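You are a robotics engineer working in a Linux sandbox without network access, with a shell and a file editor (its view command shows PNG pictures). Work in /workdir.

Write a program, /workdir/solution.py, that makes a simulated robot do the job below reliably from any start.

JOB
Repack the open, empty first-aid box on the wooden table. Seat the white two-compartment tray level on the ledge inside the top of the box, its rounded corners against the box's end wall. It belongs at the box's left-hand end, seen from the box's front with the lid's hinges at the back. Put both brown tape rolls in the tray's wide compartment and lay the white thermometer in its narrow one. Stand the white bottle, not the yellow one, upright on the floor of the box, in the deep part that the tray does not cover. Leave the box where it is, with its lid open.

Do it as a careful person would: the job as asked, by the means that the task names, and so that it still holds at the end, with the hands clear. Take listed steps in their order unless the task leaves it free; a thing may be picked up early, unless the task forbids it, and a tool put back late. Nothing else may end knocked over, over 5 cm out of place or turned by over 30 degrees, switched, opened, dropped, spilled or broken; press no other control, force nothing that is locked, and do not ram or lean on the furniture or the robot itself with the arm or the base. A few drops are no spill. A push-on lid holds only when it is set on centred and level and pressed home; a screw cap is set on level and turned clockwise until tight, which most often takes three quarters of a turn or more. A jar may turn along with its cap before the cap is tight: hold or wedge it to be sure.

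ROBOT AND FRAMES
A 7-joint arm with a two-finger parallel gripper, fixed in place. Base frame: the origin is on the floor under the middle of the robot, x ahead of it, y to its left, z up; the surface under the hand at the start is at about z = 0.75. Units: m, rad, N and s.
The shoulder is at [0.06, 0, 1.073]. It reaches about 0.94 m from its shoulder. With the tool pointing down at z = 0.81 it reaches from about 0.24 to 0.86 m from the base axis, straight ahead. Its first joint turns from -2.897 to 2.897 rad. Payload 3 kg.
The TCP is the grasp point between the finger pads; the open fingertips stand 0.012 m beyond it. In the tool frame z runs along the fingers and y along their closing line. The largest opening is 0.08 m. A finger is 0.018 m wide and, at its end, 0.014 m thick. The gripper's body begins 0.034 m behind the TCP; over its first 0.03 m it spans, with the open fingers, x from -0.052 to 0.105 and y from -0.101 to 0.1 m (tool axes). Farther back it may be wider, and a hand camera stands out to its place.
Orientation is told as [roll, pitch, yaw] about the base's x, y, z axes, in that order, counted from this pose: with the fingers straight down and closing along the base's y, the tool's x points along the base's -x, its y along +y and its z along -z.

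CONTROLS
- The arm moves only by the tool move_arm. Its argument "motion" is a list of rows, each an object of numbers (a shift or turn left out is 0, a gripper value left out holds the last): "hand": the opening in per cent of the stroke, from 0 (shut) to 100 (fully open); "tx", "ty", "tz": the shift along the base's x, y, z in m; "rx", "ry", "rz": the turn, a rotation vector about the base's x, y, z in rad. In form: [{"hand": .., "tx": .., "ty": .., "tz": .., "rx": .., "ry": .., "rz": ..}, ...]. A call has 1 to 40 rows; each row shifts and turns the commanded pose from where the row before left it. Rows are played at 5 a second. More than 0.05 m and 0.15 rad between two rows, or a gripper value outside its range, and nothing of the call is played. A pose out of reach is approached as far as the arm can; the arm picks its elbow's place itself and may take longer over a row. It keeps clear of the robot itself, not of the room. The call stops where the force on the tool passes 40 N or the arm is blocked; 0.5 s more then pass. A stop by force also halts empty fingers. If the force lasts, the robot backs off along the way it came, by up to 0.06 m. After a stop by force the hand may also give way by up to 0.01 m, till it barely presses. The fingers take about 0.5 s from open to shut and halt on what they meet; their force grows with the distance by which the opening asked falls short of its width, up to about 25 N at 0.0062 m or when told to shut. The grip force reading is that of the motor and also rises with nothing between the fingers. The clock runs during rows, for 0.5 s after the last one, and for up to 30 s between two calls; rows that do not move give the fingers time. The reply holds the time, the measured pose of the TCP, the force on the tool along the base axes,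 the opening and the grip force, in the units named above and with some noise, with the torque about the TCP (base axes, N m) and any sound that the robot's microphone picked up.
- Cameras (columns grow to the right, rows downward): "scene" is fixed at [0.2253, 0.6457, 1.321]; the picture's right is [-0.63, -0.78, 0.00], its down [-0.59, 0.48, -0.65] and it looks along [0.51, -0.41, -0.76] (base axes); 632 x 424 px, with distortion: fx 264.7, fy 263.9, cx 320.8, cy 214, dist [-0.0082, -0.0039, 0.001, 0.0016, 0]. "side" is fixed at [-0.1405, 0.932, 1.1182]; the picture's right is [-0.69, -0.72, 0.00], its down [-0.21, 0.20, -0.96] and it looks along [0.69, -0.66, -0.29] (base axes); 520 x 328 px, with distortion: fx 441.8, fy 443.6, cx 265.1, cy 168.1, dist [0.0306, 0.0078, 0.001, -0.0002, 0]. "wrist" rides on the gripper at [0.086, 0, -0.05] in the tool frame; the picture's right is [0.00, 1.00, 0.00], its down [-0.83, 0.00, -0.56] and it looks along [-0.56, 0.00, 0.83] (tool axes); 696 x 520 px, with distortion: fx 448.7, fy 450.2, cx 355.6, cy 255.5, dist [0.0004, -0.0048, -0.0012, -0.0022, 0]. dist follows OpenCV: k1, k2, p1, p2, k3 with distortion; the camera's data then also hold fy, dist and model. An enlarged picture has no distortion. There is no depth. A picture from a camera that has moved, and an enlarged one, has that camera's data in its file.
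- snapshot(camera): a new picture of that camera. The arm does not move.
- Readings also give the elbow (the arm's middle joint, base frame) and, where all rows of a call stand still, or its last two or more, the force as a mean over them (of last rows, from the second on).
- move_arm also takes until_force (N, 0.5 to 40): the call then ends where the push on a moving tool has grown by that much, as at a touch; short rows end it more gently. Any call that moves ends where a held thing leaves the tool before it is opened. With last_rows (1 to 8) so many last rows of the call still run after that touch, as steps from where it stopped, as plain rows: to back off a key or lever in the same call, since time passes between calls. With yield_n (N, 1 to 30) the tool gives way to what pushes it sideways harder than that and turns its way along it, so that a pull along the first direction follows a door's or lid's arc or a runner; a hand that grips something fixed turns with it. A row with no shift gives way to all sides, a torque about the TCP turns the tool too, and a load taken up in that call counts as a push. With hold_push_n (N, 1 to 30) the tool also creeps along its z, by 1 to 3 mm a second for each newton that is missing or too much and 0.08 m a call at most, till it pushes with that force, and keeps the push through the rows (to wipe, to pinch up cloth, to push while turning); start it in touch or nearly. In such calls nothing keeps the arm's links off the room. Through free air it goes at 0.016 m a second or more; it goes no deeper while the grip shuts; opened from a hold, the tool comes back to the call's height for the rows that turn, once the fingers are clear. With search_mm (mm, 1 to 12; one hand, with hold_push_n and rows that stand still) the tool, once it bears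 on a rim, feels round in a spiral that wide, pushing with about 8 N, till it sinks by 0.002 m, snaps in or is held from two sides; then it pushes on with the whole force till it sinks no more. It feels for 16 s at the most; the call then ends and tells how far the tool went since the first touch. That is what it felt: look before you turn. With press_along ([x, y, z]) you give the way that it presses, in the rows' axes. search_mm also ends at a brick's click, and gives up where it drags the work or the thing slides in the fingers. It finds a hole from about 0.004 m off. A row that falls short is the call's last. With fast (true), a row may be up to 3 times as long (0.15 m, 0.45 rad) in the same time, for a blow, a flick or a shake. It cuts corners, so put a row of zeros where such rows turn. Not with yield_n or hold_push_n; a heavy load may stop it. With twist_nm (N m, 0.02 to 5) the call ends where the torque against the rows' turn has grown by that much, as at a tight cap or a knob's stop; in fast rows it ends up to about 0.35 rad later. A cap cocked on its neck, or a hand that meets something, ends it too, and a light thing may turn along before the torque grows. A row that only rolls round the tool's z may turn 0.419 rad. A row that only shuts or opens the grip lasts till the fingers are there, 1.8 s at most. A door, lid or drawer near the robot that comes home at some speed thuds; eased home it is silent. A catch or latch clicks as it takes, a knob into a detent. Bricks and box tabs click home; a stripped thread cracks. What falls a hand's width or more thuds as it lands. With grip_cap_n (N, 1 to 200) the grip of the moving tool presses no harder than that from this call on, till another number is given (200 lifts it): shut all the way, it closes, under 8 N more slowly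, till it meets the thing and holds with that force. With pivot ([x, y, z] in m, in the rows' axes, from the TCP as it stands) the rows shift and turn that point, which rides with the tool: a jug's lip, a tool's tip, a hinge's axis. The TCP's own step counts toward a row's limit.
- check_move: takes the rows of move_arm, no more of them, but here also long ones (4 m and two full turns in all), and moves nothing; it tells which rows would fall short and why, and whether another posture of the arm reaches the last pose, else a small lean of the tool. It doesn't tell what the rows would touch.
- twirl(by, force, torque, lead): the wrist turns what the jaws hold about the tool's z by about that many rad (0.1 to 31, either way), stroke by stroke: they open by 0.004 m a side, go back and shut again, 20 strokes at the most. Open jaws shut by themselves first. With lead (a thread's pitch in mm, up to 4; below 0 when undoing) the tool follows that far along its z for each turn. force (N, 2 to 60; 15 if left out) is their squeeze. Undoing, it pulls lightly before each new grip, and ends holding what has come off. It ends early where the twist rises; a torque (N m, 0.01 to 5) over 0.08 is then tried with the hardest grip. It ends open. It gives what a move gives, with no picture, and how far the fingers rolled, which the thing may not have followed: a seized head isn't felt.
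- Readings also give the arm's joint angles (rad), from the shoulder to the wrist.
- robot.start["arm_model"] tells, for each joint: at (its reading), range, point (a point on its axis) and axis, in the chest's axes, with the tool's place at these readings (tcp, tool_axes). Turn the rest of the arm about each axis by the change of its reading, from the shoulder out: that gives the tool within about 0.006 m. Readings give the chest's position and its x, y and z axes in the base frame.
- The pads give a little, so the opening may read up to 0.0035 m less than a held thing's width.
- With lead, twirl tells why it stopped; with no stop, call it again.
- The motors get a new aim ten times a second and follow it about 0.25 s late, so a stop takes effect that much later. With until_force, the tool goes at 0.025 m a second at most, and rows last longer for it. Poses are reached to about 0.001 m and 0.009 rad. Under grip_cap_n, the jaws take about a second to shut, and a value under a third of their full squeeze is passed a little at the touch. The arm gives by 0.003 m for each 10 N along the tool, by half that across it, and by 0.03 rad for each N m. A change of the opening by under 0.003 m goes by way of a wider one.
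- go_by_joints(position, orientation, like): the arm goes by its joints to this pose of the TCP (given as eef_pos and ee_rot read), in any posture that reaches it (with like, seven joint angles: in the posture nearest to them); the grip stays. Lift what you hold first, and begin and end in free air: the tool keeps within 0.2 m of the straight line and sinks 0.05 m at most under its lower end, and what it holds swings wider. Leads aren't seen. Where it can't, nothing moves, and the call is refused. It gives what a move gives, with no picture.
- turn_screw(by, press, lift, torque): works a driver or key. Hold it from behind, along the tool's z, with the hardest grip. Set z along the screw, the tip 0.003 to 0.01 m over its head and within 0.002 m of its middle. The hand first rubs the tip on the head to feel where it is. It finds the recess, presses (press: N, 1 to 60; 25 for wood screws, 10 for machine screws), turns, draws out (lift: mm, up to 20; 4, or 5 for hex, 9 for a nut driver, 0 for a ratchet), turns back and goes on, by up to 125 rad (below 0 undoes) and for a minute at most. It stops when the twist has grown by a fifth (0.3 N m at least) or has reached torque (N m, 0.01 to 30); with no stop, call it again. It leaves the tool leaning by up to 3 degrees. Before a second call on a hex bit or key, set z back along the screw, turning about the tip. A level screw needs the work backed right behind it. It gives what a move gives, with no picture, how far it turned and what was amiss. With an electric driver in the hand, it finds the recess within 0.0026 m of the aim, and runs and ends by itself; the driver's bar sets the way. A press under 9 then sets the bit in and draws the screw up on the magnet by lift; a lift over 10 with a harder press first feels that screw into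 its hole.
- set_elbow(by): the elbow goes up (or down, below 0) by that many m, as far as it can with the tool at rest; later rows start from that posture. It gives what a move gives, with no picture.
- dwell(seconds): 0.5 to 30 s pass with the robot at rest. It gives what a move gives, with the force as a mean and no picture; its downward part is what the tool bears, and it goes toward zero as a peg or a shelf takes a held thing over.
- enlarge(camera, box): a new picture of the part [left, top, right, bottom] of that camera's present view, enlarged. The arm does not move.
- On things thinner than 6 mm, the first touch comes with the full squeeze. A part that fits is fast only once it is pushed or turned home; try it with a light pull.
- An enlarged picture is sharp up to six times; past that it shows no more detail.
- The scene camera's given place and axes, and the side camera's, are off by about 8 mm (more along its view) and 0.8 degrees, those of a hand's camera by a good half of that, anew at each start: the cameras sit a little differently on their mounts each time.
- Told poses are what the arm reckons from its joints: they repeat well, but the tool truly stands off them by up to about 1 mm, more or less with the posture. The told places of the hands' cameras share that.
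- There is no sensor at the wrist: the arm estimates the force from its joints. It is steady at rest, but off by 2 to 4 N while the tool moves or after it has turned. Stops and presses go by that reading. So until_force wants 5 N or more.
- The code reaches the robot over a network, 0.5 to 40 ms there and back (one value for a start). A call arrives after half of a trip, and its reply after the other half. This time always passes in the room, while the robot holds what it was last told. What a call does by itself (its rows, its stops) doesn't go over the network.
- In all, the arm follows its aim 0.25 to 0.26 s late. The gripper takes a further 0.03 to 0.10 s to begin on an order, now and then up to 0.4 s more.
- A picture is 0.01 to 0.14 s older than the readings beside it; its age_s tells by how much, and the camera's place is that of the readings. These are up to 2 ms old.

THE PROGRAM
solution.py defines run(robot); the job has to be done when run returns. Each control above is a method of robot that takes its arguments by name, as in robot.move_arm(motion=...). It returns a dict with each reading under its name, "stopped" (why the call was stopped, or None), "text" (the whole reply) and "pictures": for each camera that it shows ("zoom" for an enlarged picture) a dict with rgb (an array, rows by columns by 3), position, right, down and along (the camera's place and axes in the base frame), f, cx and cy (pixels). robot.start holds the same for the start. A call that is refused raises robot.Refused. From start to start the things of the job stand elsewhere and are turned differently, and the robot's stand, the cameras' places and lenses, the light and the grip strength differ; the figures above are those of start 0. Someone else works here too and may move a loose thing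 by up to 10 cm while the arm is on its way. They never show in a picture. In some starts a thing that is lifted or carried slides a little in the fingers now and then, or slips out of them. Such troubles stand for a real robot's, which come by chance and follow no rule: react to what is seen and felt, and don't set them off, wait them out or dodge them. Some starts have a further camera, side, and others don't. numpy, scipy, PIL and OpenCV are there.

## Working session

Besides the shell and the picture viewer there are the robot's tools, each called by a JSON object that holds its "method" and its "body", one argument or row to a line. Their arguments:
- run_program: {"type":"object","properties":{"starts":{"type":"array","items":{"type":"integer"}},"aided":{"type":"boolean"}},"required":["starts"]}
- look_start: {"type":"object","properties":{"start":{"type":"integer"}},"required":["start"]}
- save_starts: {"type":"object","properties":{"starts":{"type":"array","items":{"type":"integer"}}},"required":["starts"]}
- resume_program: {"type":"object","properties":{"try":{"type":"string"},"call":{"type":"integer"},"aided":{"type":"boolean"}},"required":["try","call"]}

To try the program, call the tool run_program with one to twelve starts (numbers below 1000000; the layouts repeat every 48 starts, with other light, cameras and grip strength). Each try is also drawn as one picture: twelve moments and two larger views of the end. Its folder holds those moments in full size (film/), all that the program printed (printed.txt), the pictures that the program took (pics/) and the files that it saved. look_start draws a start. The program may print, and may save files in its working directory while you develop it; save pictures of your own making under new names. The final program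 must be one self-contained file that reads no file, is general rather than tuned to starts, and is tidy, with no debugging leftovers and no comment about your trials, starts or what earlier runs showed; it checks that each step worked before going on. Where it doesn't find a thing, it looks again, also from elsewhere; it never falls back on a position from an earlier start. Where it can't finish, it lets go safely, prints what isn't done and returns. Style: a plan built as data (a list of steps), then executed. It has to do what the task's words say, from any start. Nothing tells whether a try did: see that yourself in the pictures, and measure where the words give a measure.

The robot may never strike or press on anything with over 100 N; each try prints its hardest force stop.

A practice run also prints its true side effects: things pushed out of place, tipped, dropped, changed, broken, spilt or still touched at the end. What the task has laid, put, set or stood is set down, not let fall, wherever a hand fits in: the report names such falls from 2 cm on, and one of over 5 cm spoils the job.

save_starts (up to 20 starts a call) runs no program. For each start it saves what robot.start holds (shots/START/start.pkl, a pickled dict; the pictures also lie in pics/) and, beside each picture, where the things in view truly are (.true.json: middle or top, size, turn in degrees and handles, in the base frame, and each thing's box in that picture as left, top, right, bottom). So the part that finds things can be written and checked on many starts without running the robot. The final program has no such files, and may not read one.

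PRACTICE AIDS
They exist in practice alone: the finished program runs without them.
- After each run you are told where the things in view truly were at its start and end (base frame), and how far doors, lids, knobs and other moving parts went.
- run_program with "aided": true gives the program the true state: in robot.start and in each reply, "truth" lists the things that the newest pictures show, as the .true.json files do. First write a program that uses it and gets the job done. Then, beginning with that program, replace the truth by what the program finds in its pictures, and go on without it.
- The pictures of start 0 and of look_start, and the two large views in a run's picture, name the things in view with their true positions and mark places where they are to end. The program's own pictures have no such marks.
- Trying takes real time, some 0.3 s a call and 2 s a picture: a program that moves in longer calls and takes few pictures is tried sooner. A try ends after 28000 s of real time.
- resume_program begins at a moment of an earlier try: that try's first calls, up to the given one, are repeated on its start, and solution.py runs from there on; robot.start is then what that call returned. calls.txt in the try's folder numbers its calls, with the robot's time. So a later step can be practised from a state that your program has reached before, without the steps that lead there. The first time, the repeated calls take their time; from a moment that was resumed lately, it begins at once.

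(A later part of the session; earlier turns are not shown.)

```bash
cd /workdir && ls && ls src dev && wc -l src/*.py && cat src/10_shapes.py src/45_vision.py
```

```text
dev
pics
runs
shots
solution.py
src
start0
view
dev:
__pycache__
aided.py
base.py
boxviews.pkl
build.sh
cal.pkl
cal0.py
captest.py
chaos.py
chaos.txt
cols.py
ed.py
fallback_v1.py
he.npy
lib.py
mont.py
peek.py
rect.py
res.py
shape.py
shape2.py
show.py
slides.py
slips.py
spy.py
summ.py
t.py
t1.py
t10.py
t11.py
t12.py
t13.py
t14.py
t15.py
t16.py
t16b.py
t17.py
t18.py
t19.py
t2.py
t20.py
t21.py
t22.py
t23.py
t24.py
t25.py
t26.py
t3.py
t4.py
t5.py
t6.py
t7.py
t8.py
t9.py
trace.py
x.npy
x2.npy

src:
10_shapes.py
30_arm.py
40_planner.py
45_vision.py
50_scene.py
60_handling.py
70_plan.py
  232 src/10_shapes.py
  133 src/30_arm.py
  381 src/40_planner.py
  412 src/45_vision.py
  216 src/50_scene.py
  186 src/60_handling.py
  162 src/70_plan.py
 1722 total
"""Repack the first-aid box: seat the tray, fill it, and stand the white bottle beside it.

Things are found with the wrist camera by their colours and outlines, and the camera's seat on
the hand is calibrated on the way. Grips, goals and paths are chosen from candidates by reach and
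clearance. Poses are 4 x 4 matrices in the base frame; a thing's frame lies in the middle of its foot.
"""
from dataclasses import dataclass, field, replace
from functools import lru_cache, partial
from itertools import product
from typing import Callable

import cv2
import numpy as np
from scipy.ndimage import gaussian_filter1d, map_coordinates
from scipy.spatial.transform import Rotation

rad = np.radians
TABLE_Z = 0.75
TOOL_DOWN = np.diag([-1.0, 1.0, -1.0])


class Setback(Exception):
    """An attempt did not work out; the step may look again and start over."""


# ---------------------------------------------------------------------------------------------
# Poses
# ---------------------------------------------------------------------------------------------

def pose(x=0.0, y=0.0, z=0.0, yaw=0.0, pitch=0.0, roll=0.0):
    result = np.eye(4)
    result[:3, :3] = Rotation.from_euler("xyz", [roll, pitch, yaw]).as_matrix()
    result[:3, 3] = x, y, z
    return result


def hand_pose(point, yaw, lean=0.0):
    """The tool at a point, facing along yaw, its fingertips leaning that way by lean."""
    result = pose(*point, yaw, -lean)
    result[:3, :3] = result[:3, :3] @ TOOL_DOWN
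    return result


def twist(vector):
    """A shift and a rotation vector as a pose."""
    result = np.eye(4)
    result[:3, :3] = Rotation.from_rotvec(vector[3:]).as_matrix()
    result[:3, 3] = vector[:3]
    return result


def inverse(poses):
    return np.linalg.inv(poses)


def carry(poses, points):
    """Points, given in the frame of one pose or of many, in the outer frame."""
    return points @ np.swapaxes(poses[..., :3, :3], -1, -2) + poses[..., None, :3, 3]


def shifted(poses, x=0.0, y=0.0, z=0.0):
    result = poses.copy()
    result[..., :3, 3] += np.stack(np.broadcast_arrays(x, y, z), -1)
    return result


def backed(tools, distance):
    """Poses of the tool drawn back upward, as steeply as it goes without a shift along the closing line."""
    closing = tools[..., :3, 1]
    return shifted(tools, *(distance * unit([0, 0, 1] - closing * closing[..., 2:])).T)


def heading(frame):
    return np.arctan2(frame[1, 0], frame[0, 0])


def tilt(frame):
    return np.arccos(np.clip(frame[2, 2], -1, 1))


def apart(first, second):
    return np.linalg.norm(first[:3, 3] - second[:3, 3])


def turn_between(first, second):
    return Rotation.from_matrix(second[:3, :3] @ first[:3, :3].T).as_rotvec()


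def wrapped(angle, middle=0.0):
    return (angle - middle + np.pi) % (2 * np.pi) - np.pi + middle


def ramp(values, low, high):
    return np.clip((values - low) / (high - low), 0, 1)


def unit(vectors):
    return vectors / np.maximum(np.linalg.norm(vectors, axis=-1, keepdims=True), 1e-12)


# ---------------------------------------------------------------------------------------------
# Shapes, each a list of convex point sets
# ---------------------------------------------------------------------------------------------

def rounded(half_x, half_y, z, radius, right_radius=None):
    """A level rectangle with rounded corners; those at +x may have a radius of their own."""
    right = radius if right_radius is None else right_radius
    corners = []
    for k, (sx, sy, r) in enumerate([(1, 1, right), (-1, 1, radius), (-1, -1, radius), (1, -1, right)]):
        angle = rad(90 * k + np.linspace(0, 90, 7))
        corners.append(np.c_[sx * (half_x - r) + r * np.cos(angle),
                             sy * (half_y - r) + r * np.sin(angle), np.full(7, z)])
    return np.vstack(corners)


def lathe(*profile):
    """Circles about z, from pairs of radius and height."""
    angle = np.linspace(0, 2 * np.pi, 24, endpoint=False)
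    return np.vstack([np.c_[r * np.cos(angle), r * np.sin(angle), np.full(24, z)] for r, z in profile])


def evenly(corners, count):
    """So many points at even distances on a closed line."""
    corners = np.vstack([corners, corners[:1]])
    run = np.r_[0, np.cumsum(np.linalg.norm(np.diff(corners, axis=0), axis=1))]
    return np.stack([np.interp(np.linspace(0, run[-1], count, endpoint=False), run, axis) for axis in corners.T], 1)


def block(xs, ys, zs):
    return np.array(list(product(xs, ys, zs)), float)


# The box's x runs to its right and its y to its hinges. The tray's x runs from its rounded end to
# its straight one, so a seated tray has the box's axes. The thermometer's x runs to its tip.
BOX_RIM, BOX_LEDGE, BOX_FLOOR = 0.0985, 0.064, 0.003
BOX_OUTER, BOX_OPENING, BOX_WELL = (0.128, 0.088, 0.042), (0.121, 0.0805, 0.034), (0.109, 0.067, 0.025)
HINGE_Y, LID_SLOPE = 0.094, rad(17.0)
TRAY_HALF, TRAY_RIM, TRAY_FLOOR, TRAY_WALL = (0.063, 0.078), 0.033, 0.003, 0.002
TRAY_CORNERS, DIVIDER_X, SEAT_X = (0.032, 0.004), 0.019, -0.0535
WIDE_X, NARROW_X = -0.0215, 0.0405
ROLL_RADIUS, CORE_RADIUS, ROLL_HEIGHT = 0.0175, 0.0127, 0.025
THERMOMETER_HALF, THERMOMETER_HEIGHT, THERMOMETER_TIP = 0.0098, 0.011, 0.064
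BOTTLE_RADIUS, BOTTLE_HEIGHT, CAP_RADIUS = 0.021, 0.116, 0.013

SHAPES = {
    "box": [np.vstack([rounded(*BOX_OUTER[:2], z, BOX_OUTER[2]) for z in (0.0905, BOX_RIM)]),
            np.vstack([rounded(0.1223, 0.0815, 0.062, 0.0365), rounded(0.1238, 0.083, 0.092, 0.038)]),
            np.vstack([rounded(0.1112, 0.0703, 0.0015, 0.025), rounded(0.1168, 0.0785, BOX_LEDGE, 0.034)]),
            block((-0.030, 0.030), (-0.093, -0.086), (0.0895, 0.097))],
    "tray": [np.vstack([rounded(0.0622, 0.0772, 0.0, 0.0312, 0.003),
                        rounded(*TRAY_HALF, TRAY_RIM, *TRAY_CORNERS)])],
    "roll": [lathe((ROLL_RADIUS, 0.0), (ROLL_RADIUS, ROLL_HEIGHT - 0.001), (0.016, ROLL_HEIGHT))],
    "thermometer": [np.vstack([block((-0.062, 0.002), (-0.0098, 0.0098), (0.0015, 0.0095)),
                               block((-0.064, 0.002), (-0.008, 0.008), (0.0, THERMOMETER_HEIGHT)),
                               block((0.026,), (-0.0042, 0.0042), (0.002, 0.009))]),
                    np.vstack([block((0.026,), (-0.003, 0.003), (0.0025, 0.0085)),
                               block((0.052,), (-0.002, 0.002), (0.0035, 0.0075)),
                               block((0.064,), (-0.0014, 0.0014), (0.004, 0.007))])],
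    "bottle": [lathe((0.019, 0.0), (BOTTLE_RADIUS, 0.003), (BOTTLE_RADIUS, 0.068), (0.019, 0.079),
                     (0.0155, 0.088), (0.011, 0.097)),
               lathe((CAP_RADIUS, 0.098), (CAP_RADIUS, BOTTLE_HEIGHT))],
    "yellow bottle": [lathe((0.021, 0.0), (0.021, 0.075), (0.015, 0.1))],
}


# The ways in which a thing can come to rest on a level surface.
RESTS = {
    "box": [pose()], "tray": [pose()],
    "thermometer": [pose(), pose(0, THERMOMETER_HEIGHT / 2, THERMOMETER_HALF, roll=rad(90))],
    "roll": [pose(), pose(-ROLL_HEIGHT / 2, 0, ROLL_RADIUS, pitch=rad(90))],
    "bottle": [pose(), pose(-BOTTLE_HEIGHT / 2, 0, BOTTLE_RADIUS, pitch=rad(90))],
}
ROUND = ("roll", "bottle")


@dataclass(eq=False)
class Thing:
    """A thing, with the views that have shown it in its pose; without any, the pose is only a guess.

    It is askew where it rests on something uneven, fallen from a slip till it is set down again,
    and parked once it has been set aside."""
    kind: str
    pose: np.ndarray
    views: list = field(default_factory=list)
    askew: bool = False
    fallen: bool = False
    parked: bool = False

    @property
    def upright(self):
        return tilt(self.pose) < rad(50)

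    @property
    def parts(self):
        return [carry(self.pose, part) for part in SHAPES[self.kind]]

    @property
    def points(self):
        return np.vstack(self.parts)

    @property
    def middle(self):
        local = np.vstack(SHAPES[self.kind])
        return carry(self.pose, (local.min(0) + local.max(0))[None] / 2)[0]


def hand_points(opening):
    """Points on the hand's lower side in the tool frame, and the room that each of them needs."""
    across = np.linspace(-0.009, 0.009, 5)
    outer = [(0.0, 0.012), (0.0035, 0.012), (0.007, 0.012), (0.0105, 0.012), (0.014, 0.012), (0.0, 0.002),
             (0.014, 0.002), (0.0, -0.008), (0.0145, -0.008), (0.018, -0.012), (0.0215, -0.016),
             (0.026, -0.022), (0.026, -0.030)]
    fingers = [(x, side * (opening / 2 + y), z) for x in across for side in (-1, 1) for y, z in outer]
    wings = np.linspace(-0.101, 0.101, 21)
    body = np.vstack([
        block((-0.019, 0.0, 0.019), wings, (-0.034,)),
        block((-0.024, 0.024), wings[::2], (-0.07, -0.11)),
        block((-0.052, -0.04), (-0.016, 0.0, 0.016), (-0.040, -0.075)),
        [(x, y, z) for x, z in ((0.075, -0.064), (0.086, -0.054), (0.097, -0.046), (0.111, -0.066))
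         for y in (-0.015, 0.0, 0.015)],
        [(0.04, 0.0, -0.084), (0.06, 0.0, -0.075)],
        lathe((0.046, -0.105), (0.055, -0.17), (0.06, -0.24))[::2]])
    return np.vstack([fingers, body]), np.r_[np.full(len(fingers), 0.002), np.full(len(body), 0.006)]


def finger_parts(opening):
    """Both fingers in the tool frame."""
    pieces = (((0.0, 0.014), (-0.008, 0.012)), ((0.002, 0.026), (-0.034, -0.022)))
    tip, root = (block((-0.0095, 0.0095), opening / 2 + np.array(ys), zs) for ys, zs in pieces)
    return [part * [1, side, 1] for part in (tip, np.vstack([tip[tip[:, 2] < 0], root])) for side in (-1, 1)]


# ---------------------------------------------------------------------------------------------
# Pictures
# ---------------------------------------------------------------------------------------------

def camera_pose(picture):
    result = np.eye(4)
    result[:3] = np.array([picture[key] for key in ("right", "down", "along", "position")]).T
    return result


def brown(yellow, red, light):
    return ramp(red, 0.28, 0.42) * ramp(red, 1.1, 0.9)


def wood(yellow, red, light):
    return ramp(yellow, 0.25, 0.45) * ramp(yellow, 1.2, 1.0) * ramp(red, -0.05, 0.05) * ramp(red, 0.42, 0.3)


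def green_label(yellow, red, light):
    dark = ramp(cv2.dilate(light, np.ones((41, 41))) - light, 0.5, 0.8)
    return cv2.dilate(ramp(red, 0.15, 0.1) * ramp(0.3 * yellow - red, 0.02, 0.06) * dark, np.ones((3, 3)))


SHADES = {
    "wood": wood, "brown": brown, "label": green_label,
    "not brown": lambda *planes: 1 - brown(*planes),
    "white": lambda yellow, red, light: ramp(np.hypot(yellow, red), 0.45, 0.25),
    "blue": lambda yellow, red, light: ramp(red, -0.1, -0.3) * ramp(yellow, 0.15, -0.1),
    "yellow": lambda yellow, red, light: ramp(yellow, 1.3, 1.8),
}


class Lens:
    """The wrist camera: its told seat on the tool, the error of that seat, and its colour cast."""

    def __init__(self, picture, tool, opening):
        self.seat = inverse(tool) @ camera_pose(picture)
        self.error = np.eye(4)
        self.cast = np.zeros(2)
        view = View(picture, self, opening)
        fingers = ~view.free & (view.light > np.median(view.light[~view.free])) & (view.shows("wood") < 0.5)
        self.cast = np.array([np.median(view.yellow[fingers]), np.median(view.red[fingers])])


class View:
    """A picture of the wrist camera. Hues are ratios of colours, which shadows leave as they are."""

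    def __init__(self, picture, lens, opening):
        self.lens, self.told = lens, camera_pose(picture)
        self.focal = np.array([picture["f"], picture.get("fy", picture["f"])])
        self.centre = np.array([picture["cx"], picture["cy"]])
        self.distortion = np.array(picture.get("dist", np.zeros(5)), float)
        logs = np.log(cv2.GaussianBlur(picture["rgb"].astype(np.float32), (0, 0), 0.8) + 4)
        self.yellow = (logs[..., 0] + logs[..., 1]) / 2 - logs[..., 2] - np.float32(lens.cast[0])
        self.red = logs[..., 0] - logs[..., 1] - np.float32(lens.cast[1])
        self.light = logs.mean(2)
        self.free = np.zeros(self.light.shape, bool)
        self.free[3:-3, 3:-3] = ~self.covered([carry(self.tool, part) for part in finger_parts(opening)], 6)[3:-3, 3:-3]

    @lru_cache(maxsize=8)
    def shows(self, colour):
        """How well each pixel shows a colour, from 0 to 1."""
        return SHADES[colour](self.yellow, self.red, self.light)

    @property
    def camera(self):
        return self.told @ self.lens.error

    @property
    def tool(self):
        return self.told @ inverse(self.lens.seat)

    def project(self, points):
        camera = self.camera
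        local = (points - camera[:3, 3]) @ camera[:3, :3]
        depth = np.maximum(local[..., 2], 1e-3)
        x, y = np.clip(local[..., 0] / depth, -2, 2), np.clip(local[..., 1] / depth, -2, 2)
        k1, k2, p1, p2, _ = self.distortion
        r = x * x + y * y
        gain = 1 + k1 * r + k2 * r * r
        return np.stack([x * gain + 2 * p1 * x * y + p2 * (r + 2 * x * x),
                         y * gain + 2 * p2 * x * y + p1 * (r + 2 * y * y)], -1) * self.focal + self.centre

    def on_level(self, pixels, z):
        """Where the rays through pixels meet a level plane."""
        flat = cv2.undistortPoints(((pixels - self.centre) / self.focal)[None], np.eye(3), self.distortion)
        rays = np.c_[flat.reshape(-1, 2), np.ones(len(pixels))] @ self.camera[:3, :3].T
        return self.camera[:3, 3] + rays * (z - self.camera[2, 3]) / np.minimum(rays[:, 2:], -1e-3)

    def at(self, image, pixels):
        columns = np.clip(pixels[..., 0] + 0.5, 0, image.shape[1] - 1).astype(int)
        return image[np.clip(pixels[..., 1] + 0.5, 0, image.shape[0] - 1).astype(int), columns]

    def covered(self, parts, margin):
        """The pixels on which convex parts appear, or within a margin of them."""
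        mask = np.zeros(self.light.shape, np.uint8)
        for part in parts:
            cv2.fillConvexPoly(mask, cv2.convexHull(self.project(part).round().astype(np.int32)), 1)
        return cv2.dilate(mask, np.ones((2 * margin + 1,) * 2, np.uint8)) > 0

    def change(self, image, pixels, normals, offsets):
        """By how much an image rises across each normal, at each offset along it."""
        ends = [pixels[:, None] + (offsets + side)[:, None] * normals[:, None] for side in (-1, 1)]
< truncated lines 420-470 >
...ure.

    Against the wood, the change of hue marks the outline. Where white stands against white
    (plain), changes of brightness count too, and so do the lines on the thing."""

    def __init__(self, view, thing, others=(), plain=False):
        plain = plain or thing.askew
        self.view, self.kind, self.plain = view, thing.kind, plain
        self.pixels_per_metre = view.focal[0] / np.linalg.norm(thing.middle - view.camera[:3, 3])
        parts = thing.parts
        shapes = [view.project(part).astype(np.float32) for part in parts]
        hulls = [cv2.convexHull(shape, returnPoints=False)[:, 0] for shape in shapes]
        found = []
        for k, part in enumerate(parts):
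            points, normals, _ = along_line(view, part[hulls[k]])
            rest = [shapes[j][hulls[j]] for j in range(len(parts)) if j != k]
            shown = np.array([all(cv2.pointPolygonTest(hull, pixel, True) < -1 for hull in rest)
                              for pixel in map(tuple, view.project(points))], bool)
            found.append((points[shown], normals[shown], np.ones(shown.sum(), bool)))
        for corners, facing, by_hue in LINES.get(thing.kind, []):
            points, normals, index = along_line(view, carry(thing.pose, corners))
            shown = np.sum(facing[index] @ thing.pose[:3, :3].T * unit(view.camera[:3, 3] - points), 1) > 0.25
            shown &= plain or by_hue
            found.append((points[shown], -normals[shown], np.full(shown.sum(), by_hue)))
        points, normals, by_hue = (np.concatenate(column) for column in zip(*found))
        shown = view.at(view.free, view.project(points))
        holders = [other for other in others if other.kind in ("box", "tray") and other.kind != thing.kind]
        if holders and shown.any():
            toward = unit(view.camera[:3, 3] - points[shown])[:, None]
            rays = points[shown, None] + np.linspace(0.004, 0.12, 60)[:, None] * toward
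            shown[shown] = Room(holders).distance(rays.reshape(-1, 3)).reshape(-1, 60).min(1) > 0.0003
        self.points, self.normals, self.by_hue = points[shown], normals[shown], by_hue[shown]

    def contrast(self, offsets):
        """How strong an edge of the right sort lies at each offset along each normal."""
        view, pixels = self.view, self.view.project(self.points)
        yellow, red = (view.change(image, pixels, self.normals, offsets + HUE_BLEED) for image in (view.yellow, view.red))
        hue = np.max([a * yellow + b * red for a, b in HUES.get(self.kind, AGAINST_WOOD)], 0)
        light = 0.35 * self.plain * abs(view.change(view.light, pixels, self.normals, offsets))
        return np.where(self.by_hue[:, None], np.maximum(hue - 0.06, 0) + light * ramp(hue, -0.12, -0.06),
                        light * ramp(abs(hue), 0.2, 0.1))

    def offsets(self, window):
        """How far along its normal each point's edge lies, and how strong it is."""
        offsets = np.arange(-window - 1, window + 1.1, 0.5)
        contrast = self.contrast(offsets)
        peaks = (contrast[:, 1:-1] >= contrast[:, :-2]) & (contrast[:, 1:-1] > contrast[:, 2:])
        best = 1 + np.argmax(peaks * contrast[:, 1:-1] * np.exp(-(offsets[1:-1] / window) ** 2), 1)
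        before, peak, after = (contrast[np.arange(len(best)), best + k] for k in (-1, 0, 1))
        finer = np.clip((before - after) / np.minimum(2 * (before + after - 2 * peak), -1e-9), -1, 1)
        return offsets[best] + 0.5 * finer, peak * peaks.any(1)

    def window(self, reach):
        return np.ceil(max(2.0, reach * self.pixels_per_metre))

    def match(self):
        """The share of the edges that show in their places; a miss counts less where no wood is behind."""
        tolerance = self.window(EDGE_TOLERANCE)
        offsets, strength = self.offsets(tolerance + 1)
        found = ramp(strength, 0.004, 0.025) * (abs(offsets) < tolerance)
        behind = self.view.at(self.view.shows("wood"), self.view.project(self.points) + 3 * tolerance * self.normals)
        missed = (1 - found) * (1.0 if self.plain else 0.4 + 0.6 * behind)
        return found.sum() / (found.sum() + missed.sum() + 2)


def pull(edges, frame):
    """Pixels along their normals by which edges move for each unit of a twist in a frame."""
    pixels = edges.view.project(edges.points)
    slopes = np.stack([np.sum((edges.view.project(edges.points + 1e-5 * axis) - pixels) * edges.normals, 1) / 1e-5
                       for axis in frame[:3, :3].T], 1)
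    return np.c_[slopes, np.cross(carry(inverse(frame), edges.points), slopes)]


def level_frame(thing):
    return pose(*thing.middle)


def fit(sightings, reach, others=(), plain=False, lens=None):
    """Move things, each given with its views, onto edges that lie within reach; with a lens, fit its error too."""
    plays = [ANY_WAY if thing.askew else ON_LEVEL for thing, _ in sightings]
    scale = np.concatenate(plays + [LENS_PLAY * (lens is not None)])
    frames = [level_frame(thing) for thing, _ in sightings]
    moved = np.zeros(len(scale))
    for reach in np.geomspace(reach, EDGE_TOLERANCE, 5 if lens is None else 9):
        rows, wanted, windows = [], [], []
        for k, (thing, views) in enumerate(sightings):
            for view in views:
                edges = Edges(view, thing, others, plain)
                offsets, strength = edges.offsets(edges.window(reach))
                found = strength > LEAST_CONTRAST
                row = np.zeros((found.sum(), len(scale)))
                row[:, 6 * k:6 * k + 6] = pull(edges, frames[k])[found]
                row[:, -6:] = -pull(edges, view.camera)[found]
                rows.append(row * scale)
                wanted.append(offsets[found])
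                windows.append(np.full(found.sum(), edges.window(reach)))
        rows, wanted, windows = np.vstack(rows), np.concatenate(wanted), np.concatenate(windows)
        step = np.zeros(len(scale))
        for share in np.geomspace(2.0, 0.35, 10):
            weights = 0.2 / (1 + ((wanted - rows @ step) / (share * windows)) ** 2) ** 2
            step = np.linalg.solve(rows.T * weights @ rows + np.eye(len(scale)), rows.T @ (weights * wanted) - moved)
        moved += step
        twists = [twist(vector) for vector in (step * scale).reshape(-1, 6)]
        for (thing, _), own, change in zip(sightings, frames, twists):
            thing.pose = own @ change @ inverse(own) @ thing.pose
        if lens is not None:
            lens.error = lens.error @ twists[-1]


# ---------------------------------------------------------------------------------------------
# Finding things by their colours
# ---------------------------------------------------------------------------------------------

def on_axis(xs, z, ys=(0.0,)):
    return block(xs, ys, (z,))


# Points that show a colour from whichever side they are seen; the first of them leads the search.
COLOURS = {
    "box": [("white", np.vstack([[(0, -0.06, 0.05)], rounded(0.108, 0.062, 0.004, 0.029),
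                                 rounded(0.123, 0.083, 0.097, 0.036)]))],
    "tray": [("white", np.vstack([[(0, 0, 0.016)], rounded(0.058, 0.073, 0.002, 0.027, 0.002)[::2],
                                  rounded(0.058, 0.073, 0.031, 0.027, 0.002)[1::2],
                                  block((-0.058, 0.0, 0.058), (-0.035, 0.0, 0.035), (0.016,))]))],
    "roll": [("brown", lathe((0.012, 0.004))[::2]), ("not brown", lathe((0.027, 0.012))[::2])],
    "thermometer": [("blue", np.vstack([on_axis((0.038, 0.029, 0.034, 0.043, 0.048), 0.0055), on_axis((-0.052,), 0.011)])),
                    ("white", on_axis((-0.06, -0.045, -0.03, -0.015, 0.0), 0.0055, (-0.006, 0.006))),
                    ("white", on_axis((0.004, 0.010, 0.016), 0.0055))],
    "bottle": [("white", np.vstack([[(0, 0, 0.08)], lathe((0.014, 0.075), (0.008, 0.112))[::3]])),
               ("label", np.stack([lathe((0.018, z))[::3] for z in (0.012, 0.024, 0.036)], 1))],
}


def colour_match(view, poses, colour, points):
    """For each pose, the share of the points that show a colour; of each row of points one will do."""
    points = points.reshape(len(points), -1, 3)
    pixels = view.project(carry(poses, points.reshape(-1, 3))).reshape(len(poses), *points.shape[:2], 2)
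    return np.where(view.at(view.free, pixels), view.at(view.shows(colour), pixels), 0.45).max(2).mean(1)


def surroundings(kind, rest):
    """Pairs of points round a resting thing, at its foot and top, of which one always shows the table."""
    points = carry(rest, np.vstack(SHAPES[kind]))
    grown = (points[:, None] + lathe((0.007, 0.0))[::2]).reshape(-1, 3)
    ring = evenly(cv2.convexHull(grown[:, :2].astype(np.float32))[:, 0], 32)
    ring = ring[ring[:, 1] < 0.02] if kind == "box" else ring
    pairs = np.stack([np.c_[ring, np.full(len(ring), z)] for z in (0.0, points[:, 2].max())], 1)
    return carry(inverse(rest), pairs.reshape(-1, 3)).reshape(pairs.shape)


def likeness(view, kind, poses, around=None):
    """How well a picture's colours agree with a thing in each of the poses, from 0 to 1."""
    probes = COLOURS[kind] + ([] if around is None else [("wood", around)] * 2)
    shares = [colour_match(view, poses, *probe) for probe in probes]
    if kind == "bottle":
        end_on = abs(np.sum(poses[:, :3, 2] * unit(view.camera[:3, 3] - poses[:, :3, 3]), 1))
        shares[1] = np.maximum(shares[1], 0.8 * ramp(end_on, 0.85, 0.95))
    return np.prod(shares, 0) ** (2 / len(probes))


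def best_apart(poses, scores, count):
    """The best poses that differ clearly from each other."""
    chosen = []
    while len(chosen) < count and scores.max(initial=0) > 0.2:
        best = poses[scores.argmax()]
        chosen.append(best)
        change = abs(poses - best)
        scores = np.where((change[:, :3, 3].max(1) < 0.025) & (change[:, :3, :3].max((1, 2)) < 0.5), 0, scores)
    return chosen


def find(view, kind, level=TABLE_Z, near=None, within=0.15, others=()):
    """What may be things of a kind that rest at a level, each with its score, the best first."""
    colour, lead = COLOURS[kind][0][0], COLOURS[kind][0][1][:1]
    rows, columns = np.nonzero(((view.shows(colour) > 0.5) & view.free)[::2, ::2])
    if not len(rows):
        return []
    step = {"box": 0.016, "tray": 0.01, "bottle": 0.007}.get(kind, 0.003)
    found = []
    for rest in RESTS[kind]:
        around = surroundings(kind, rest) if level < TABLE_Z + 0.001 else None
        spots = view.on_level(2.0 * np.c_[columns, rows], level + carry(rest, lead)[0, 2])
        close = np.linalg.norm(spots[:, :2] - (view.camera[:2, 3] if near is None else near[:2]), axis=1)
        spots = step * np.unique(np.round(spots[close < (0.85 if near is None else within + 0.04), :2] / step), axis=0)
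        yaws = [0] if kind in ROUND and tilt(rest) < 0.1 else range(0, 360, 5 if kind == "thermometer" else 12)
        poses, scores = [], []
        for yaw in yaws:
            turned = pose(0, 0, level, rad(yaw)) @ rest
            batch = shifted(np.repeat(turned[None], len(spots), 0), *(spots - carry(turned, lead)[0, :2]).T)
            if around is not None:
                batch = batch[colour_match(view, batch, "wood", around[::4]) > 0.3]
            poses.append(batch)
            scores.append(likeness(view, kind, batch, around))
        for guess in best_apart(np.concatenate(poses), np.concatenate(scores), 4):
            for spread in (1.0, 0.5, 0.25):
                moves = scatter(150, spread * np.array([step, step, 0, 0, 0, 0.12 * (len(yaws) > 1)]))
                middle = level_frame(Thing(kind, guess))
                options = middle @ moves @ inverse(middle) @ guess
                guess = options[likeness(view, kind, options, around).argmax()]
            thing = Thing(kind, guess, [view])
            fit([(thing, [view])], 1.5 * step + 0.004, others, around is None)
            score = likeness(view, kind, thing.pose[None], around)[0] * Edges(view, thing, others, around is None).match()
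            found.append((score * (1.0 if rest is RESTS[kind][0] else 0.85), thing))
    return sorted(found, key=lambda entry: -entry[0])


def scatter(count, spread):
    """Small moves, the first of them none."""
    vectors = np.random.default_rng(count).normal(size=(count, 6)) * spread
    vectors[0] = 0
    moves = np.tile(np.eye(4), (count, 1, 1))
    moves[:, :3, :3], moves[:, :3, 3] = Rotation.from_rotvec(vectors[:, 3:]).as_matrix(), vectors[:, :3]
    return moves


# ---------------------------------------------------------------------------------------------
# Finding a thing that has fallen askew
# ---------------------------------------------------------------------------------------------

DIRECTIONS = 8
RIMS = np.array([evenly(line, 28) for line, _, _ in LINES["tray"][1:]])


def line_maps(view, blur):
    """For each of some directions, how near each pixel lies to an edge that runs that way."""
    down, right = np.gradient(view.light)
    maps = []
    for angle in np.pi * np.arange(DIRECTIONS) / DIRECTIONS:
        across, along = (abs(down * np.cos(a) - right * np.sin(a)) for a in (angle, angle + np.pi / 2))
        edges = ramp(cv2.GaussianBlur(across - 1.5 * along, (0, 0), 1.0), 0.001, 0.012) * view.free
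        maps.append(cv2.GaussianBlur(cv2.dilate(edges.astype(np.float32), np.ones((blur, blur))), (0, 0), blur / 2))
    return np.stack(maps, -1)


def rim_match(view, maps, poses):
    """For each pose of the tray, the share of its rims that lie along edges."""
    pixels = view.project(carry(poses, RIMS.reshape(-1, 3))).reshape(len(poses), *RIMS.shape[:2], 2)
    ahead = np.roll(pixels, -1, 2) - pixels
    ways = np.round(np.arctan2(ahead[..., 1], ahead[..., 0]) / np.pi * DIRECTIONS).astype(int) % DIRECTIONS
    return np.take_along_axis(view.at(maps, pixels + ahead / 2), ways[..., None], -1).mean((1, 2, 3))


def find_askew(views, guess, others):
    """The pose near a guess, at any height and slant, that fits several views best; narrowed down in rounds."""
    corners = np.vstack(SHAPES[guess.kind])[::3]
    poses = guess.pose @ scatter(60000, [0.045, 0.045, 0.025, 0.3, 0.3, 0.5])
    for blur, keep, spread in ((11, 400, 1.0), (9, 200, 0.7), (7, 100, 0.5), (5, 50, 0.3), (3, 25, 0.15), (3, 1, 0.0)):
        spare = np.minimum(Room(others).spare(poses, corners), carry(poses, corners)[..., 2].min(1) - TABLE_Z)
        poses = poses[spare > min(-0.003 - 0.008 * spread, np.percentile(spare, 90))]
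        scores = np.ones(len(poses))
        for view in views:
            maps = line_maps(view, blur)
            scores *= np.concatenate([rim_match(view, maps, chunk) * likeness(view, guess.kind, chunk)
                                      for chunk in np.array_split(poses, len(poses) // 1000 + 1)])
        best = poses[np.argsort(-scores)[:keep]]
        poses = np.vstack([best, np.resize(best, (8000, 4, 4)) @ scatter(8000, spread * np.repeat([0.008, 0.12], 3))])
    thing = Thing(guess.kind, poses[0], views, askew=True)
    fit([(thing, views)], 0.004, others)
    return thing
```

```bash
cd /workdir && sed -n 95,152p src/45_vision.py
```

```text
        """The pixels on which convex parts appear, or within a margin of them."""
        mask = np.zeros(self.light.shape, np.uint8)
        for part in parts:
            cv2.fillConvexPoly(mask, cv2.convexHull(self.project(part).round().astype(np.int32)), 1)
        return cv2.dilate(mask, np.ones((2 * margin + 1,) * 2, np.uint8)) > 0

    def change(self, image, pixels, normals, offsets):
        """By how much an image rises across each normal, at each offset along it."""
        ends = [pixels[:, None] + (offsets + side)[:, None] * normals[:, None] for side in (-1, 1)]
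        before, after = (map_coordinates(image, [e[..., 1], e[..., 0]], order=1, mode="nearest") for e in ends)
        return after - before


# ---------------------------------------------------------------------------------------------
# Edges of things, and poses fitted to them
# ---------------------------------------------------------------------------------------------

EDGE_SPACING, LEAST_CONTRAST, HUE_BLEED = 6.0, 0.008, 0.5
EDGE_TOLERANCE = 0.0008
LENS_PLAY = np.array([0.006, 0.006, 0.01, 0.012, 0.012, 0.012])
ON_LEVEL, ANY_WAY = np.array([0.02, 0.02, 0.0, 0.0, 0.0, 0.3]), np.array([0.02, 0.02, 0.02, 0.3, 0.3, 0.3])


def level_line(points, by_hue=False, up=1):
    return points[::up], np.tile([0.0, 0.0, up], (len(points), 1)), by_hue


def band(radius, z):
    return lathe((radius, z)), lathe((1.0, 0.0)), False


# Mixtures of yellow and red that rise from a thing to what lies round it.
HUES = {"roll": [(0.0, -1.0), (0.8, -0.8)]}
AGAINST_WOOD = [(0.9, 0.45)]

# Closed lines that show on a thing besides its outline, the way their surface faces, and whether hue marks them.
LINES = {
    "roll": [level_line(lathe((CORE_RADIUS, ROLL_HEIGHT)), True), level_line(lathe((CORE_RADIUS, 0.0)), True, -1)],
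    "tray": [level_line(rounded(*TRAY_HALF, TRAY_RIM, *TRAY_CORNERS)),
             level_line(rounded(0.0395, 0.076, TRAY_RIM, 0.030, 0.0005) + [WIDE_X, 0, 0]),
             level_line(rounded(0.0205, 0.076, TRAY_RIM, 0.0005, 0.002) + [NARROW_X, 0, 0])],
    "bottle": [level_line(lathe((CAP_RADIUS, BOTTLE_HEIGHT))), band(BOTTLE_RADIUS, 0.008), band(BOTTLE_RADIUS, 0.056)],
}


def along_line(view, corners):
    """Evenly spaced points on a closed line, their outward normals in the picture, and the corners they follow."""
    corners = np.vstack([corners, corners[:1]])
    lengths = np.linalg.norm(np.diff(corners, axis=0), axis=1)
    distances = np.linalg.norm((corners[1:] + corners[:-1]) / 2 - view.camera[:3, 3], axis=1)
    run = np.r_[0, np.cumsum(lengths / distances * view.focal[0])]
    marks = np.arange(EDGE_SPACING / 2, run[-1], EDGE_SPACING)
    points = np.stack([np.interp(marks, run, axis) for axis in corners.T], 1)
    index = np.searchsorted(run, marks) - 1
    ahead = unit(view.project(points + 1e-4 * unit(corners[index + 1] - corners[index])) - view.project(points))
    return points, ahead[:, ::-1] * [1, -1], index
```

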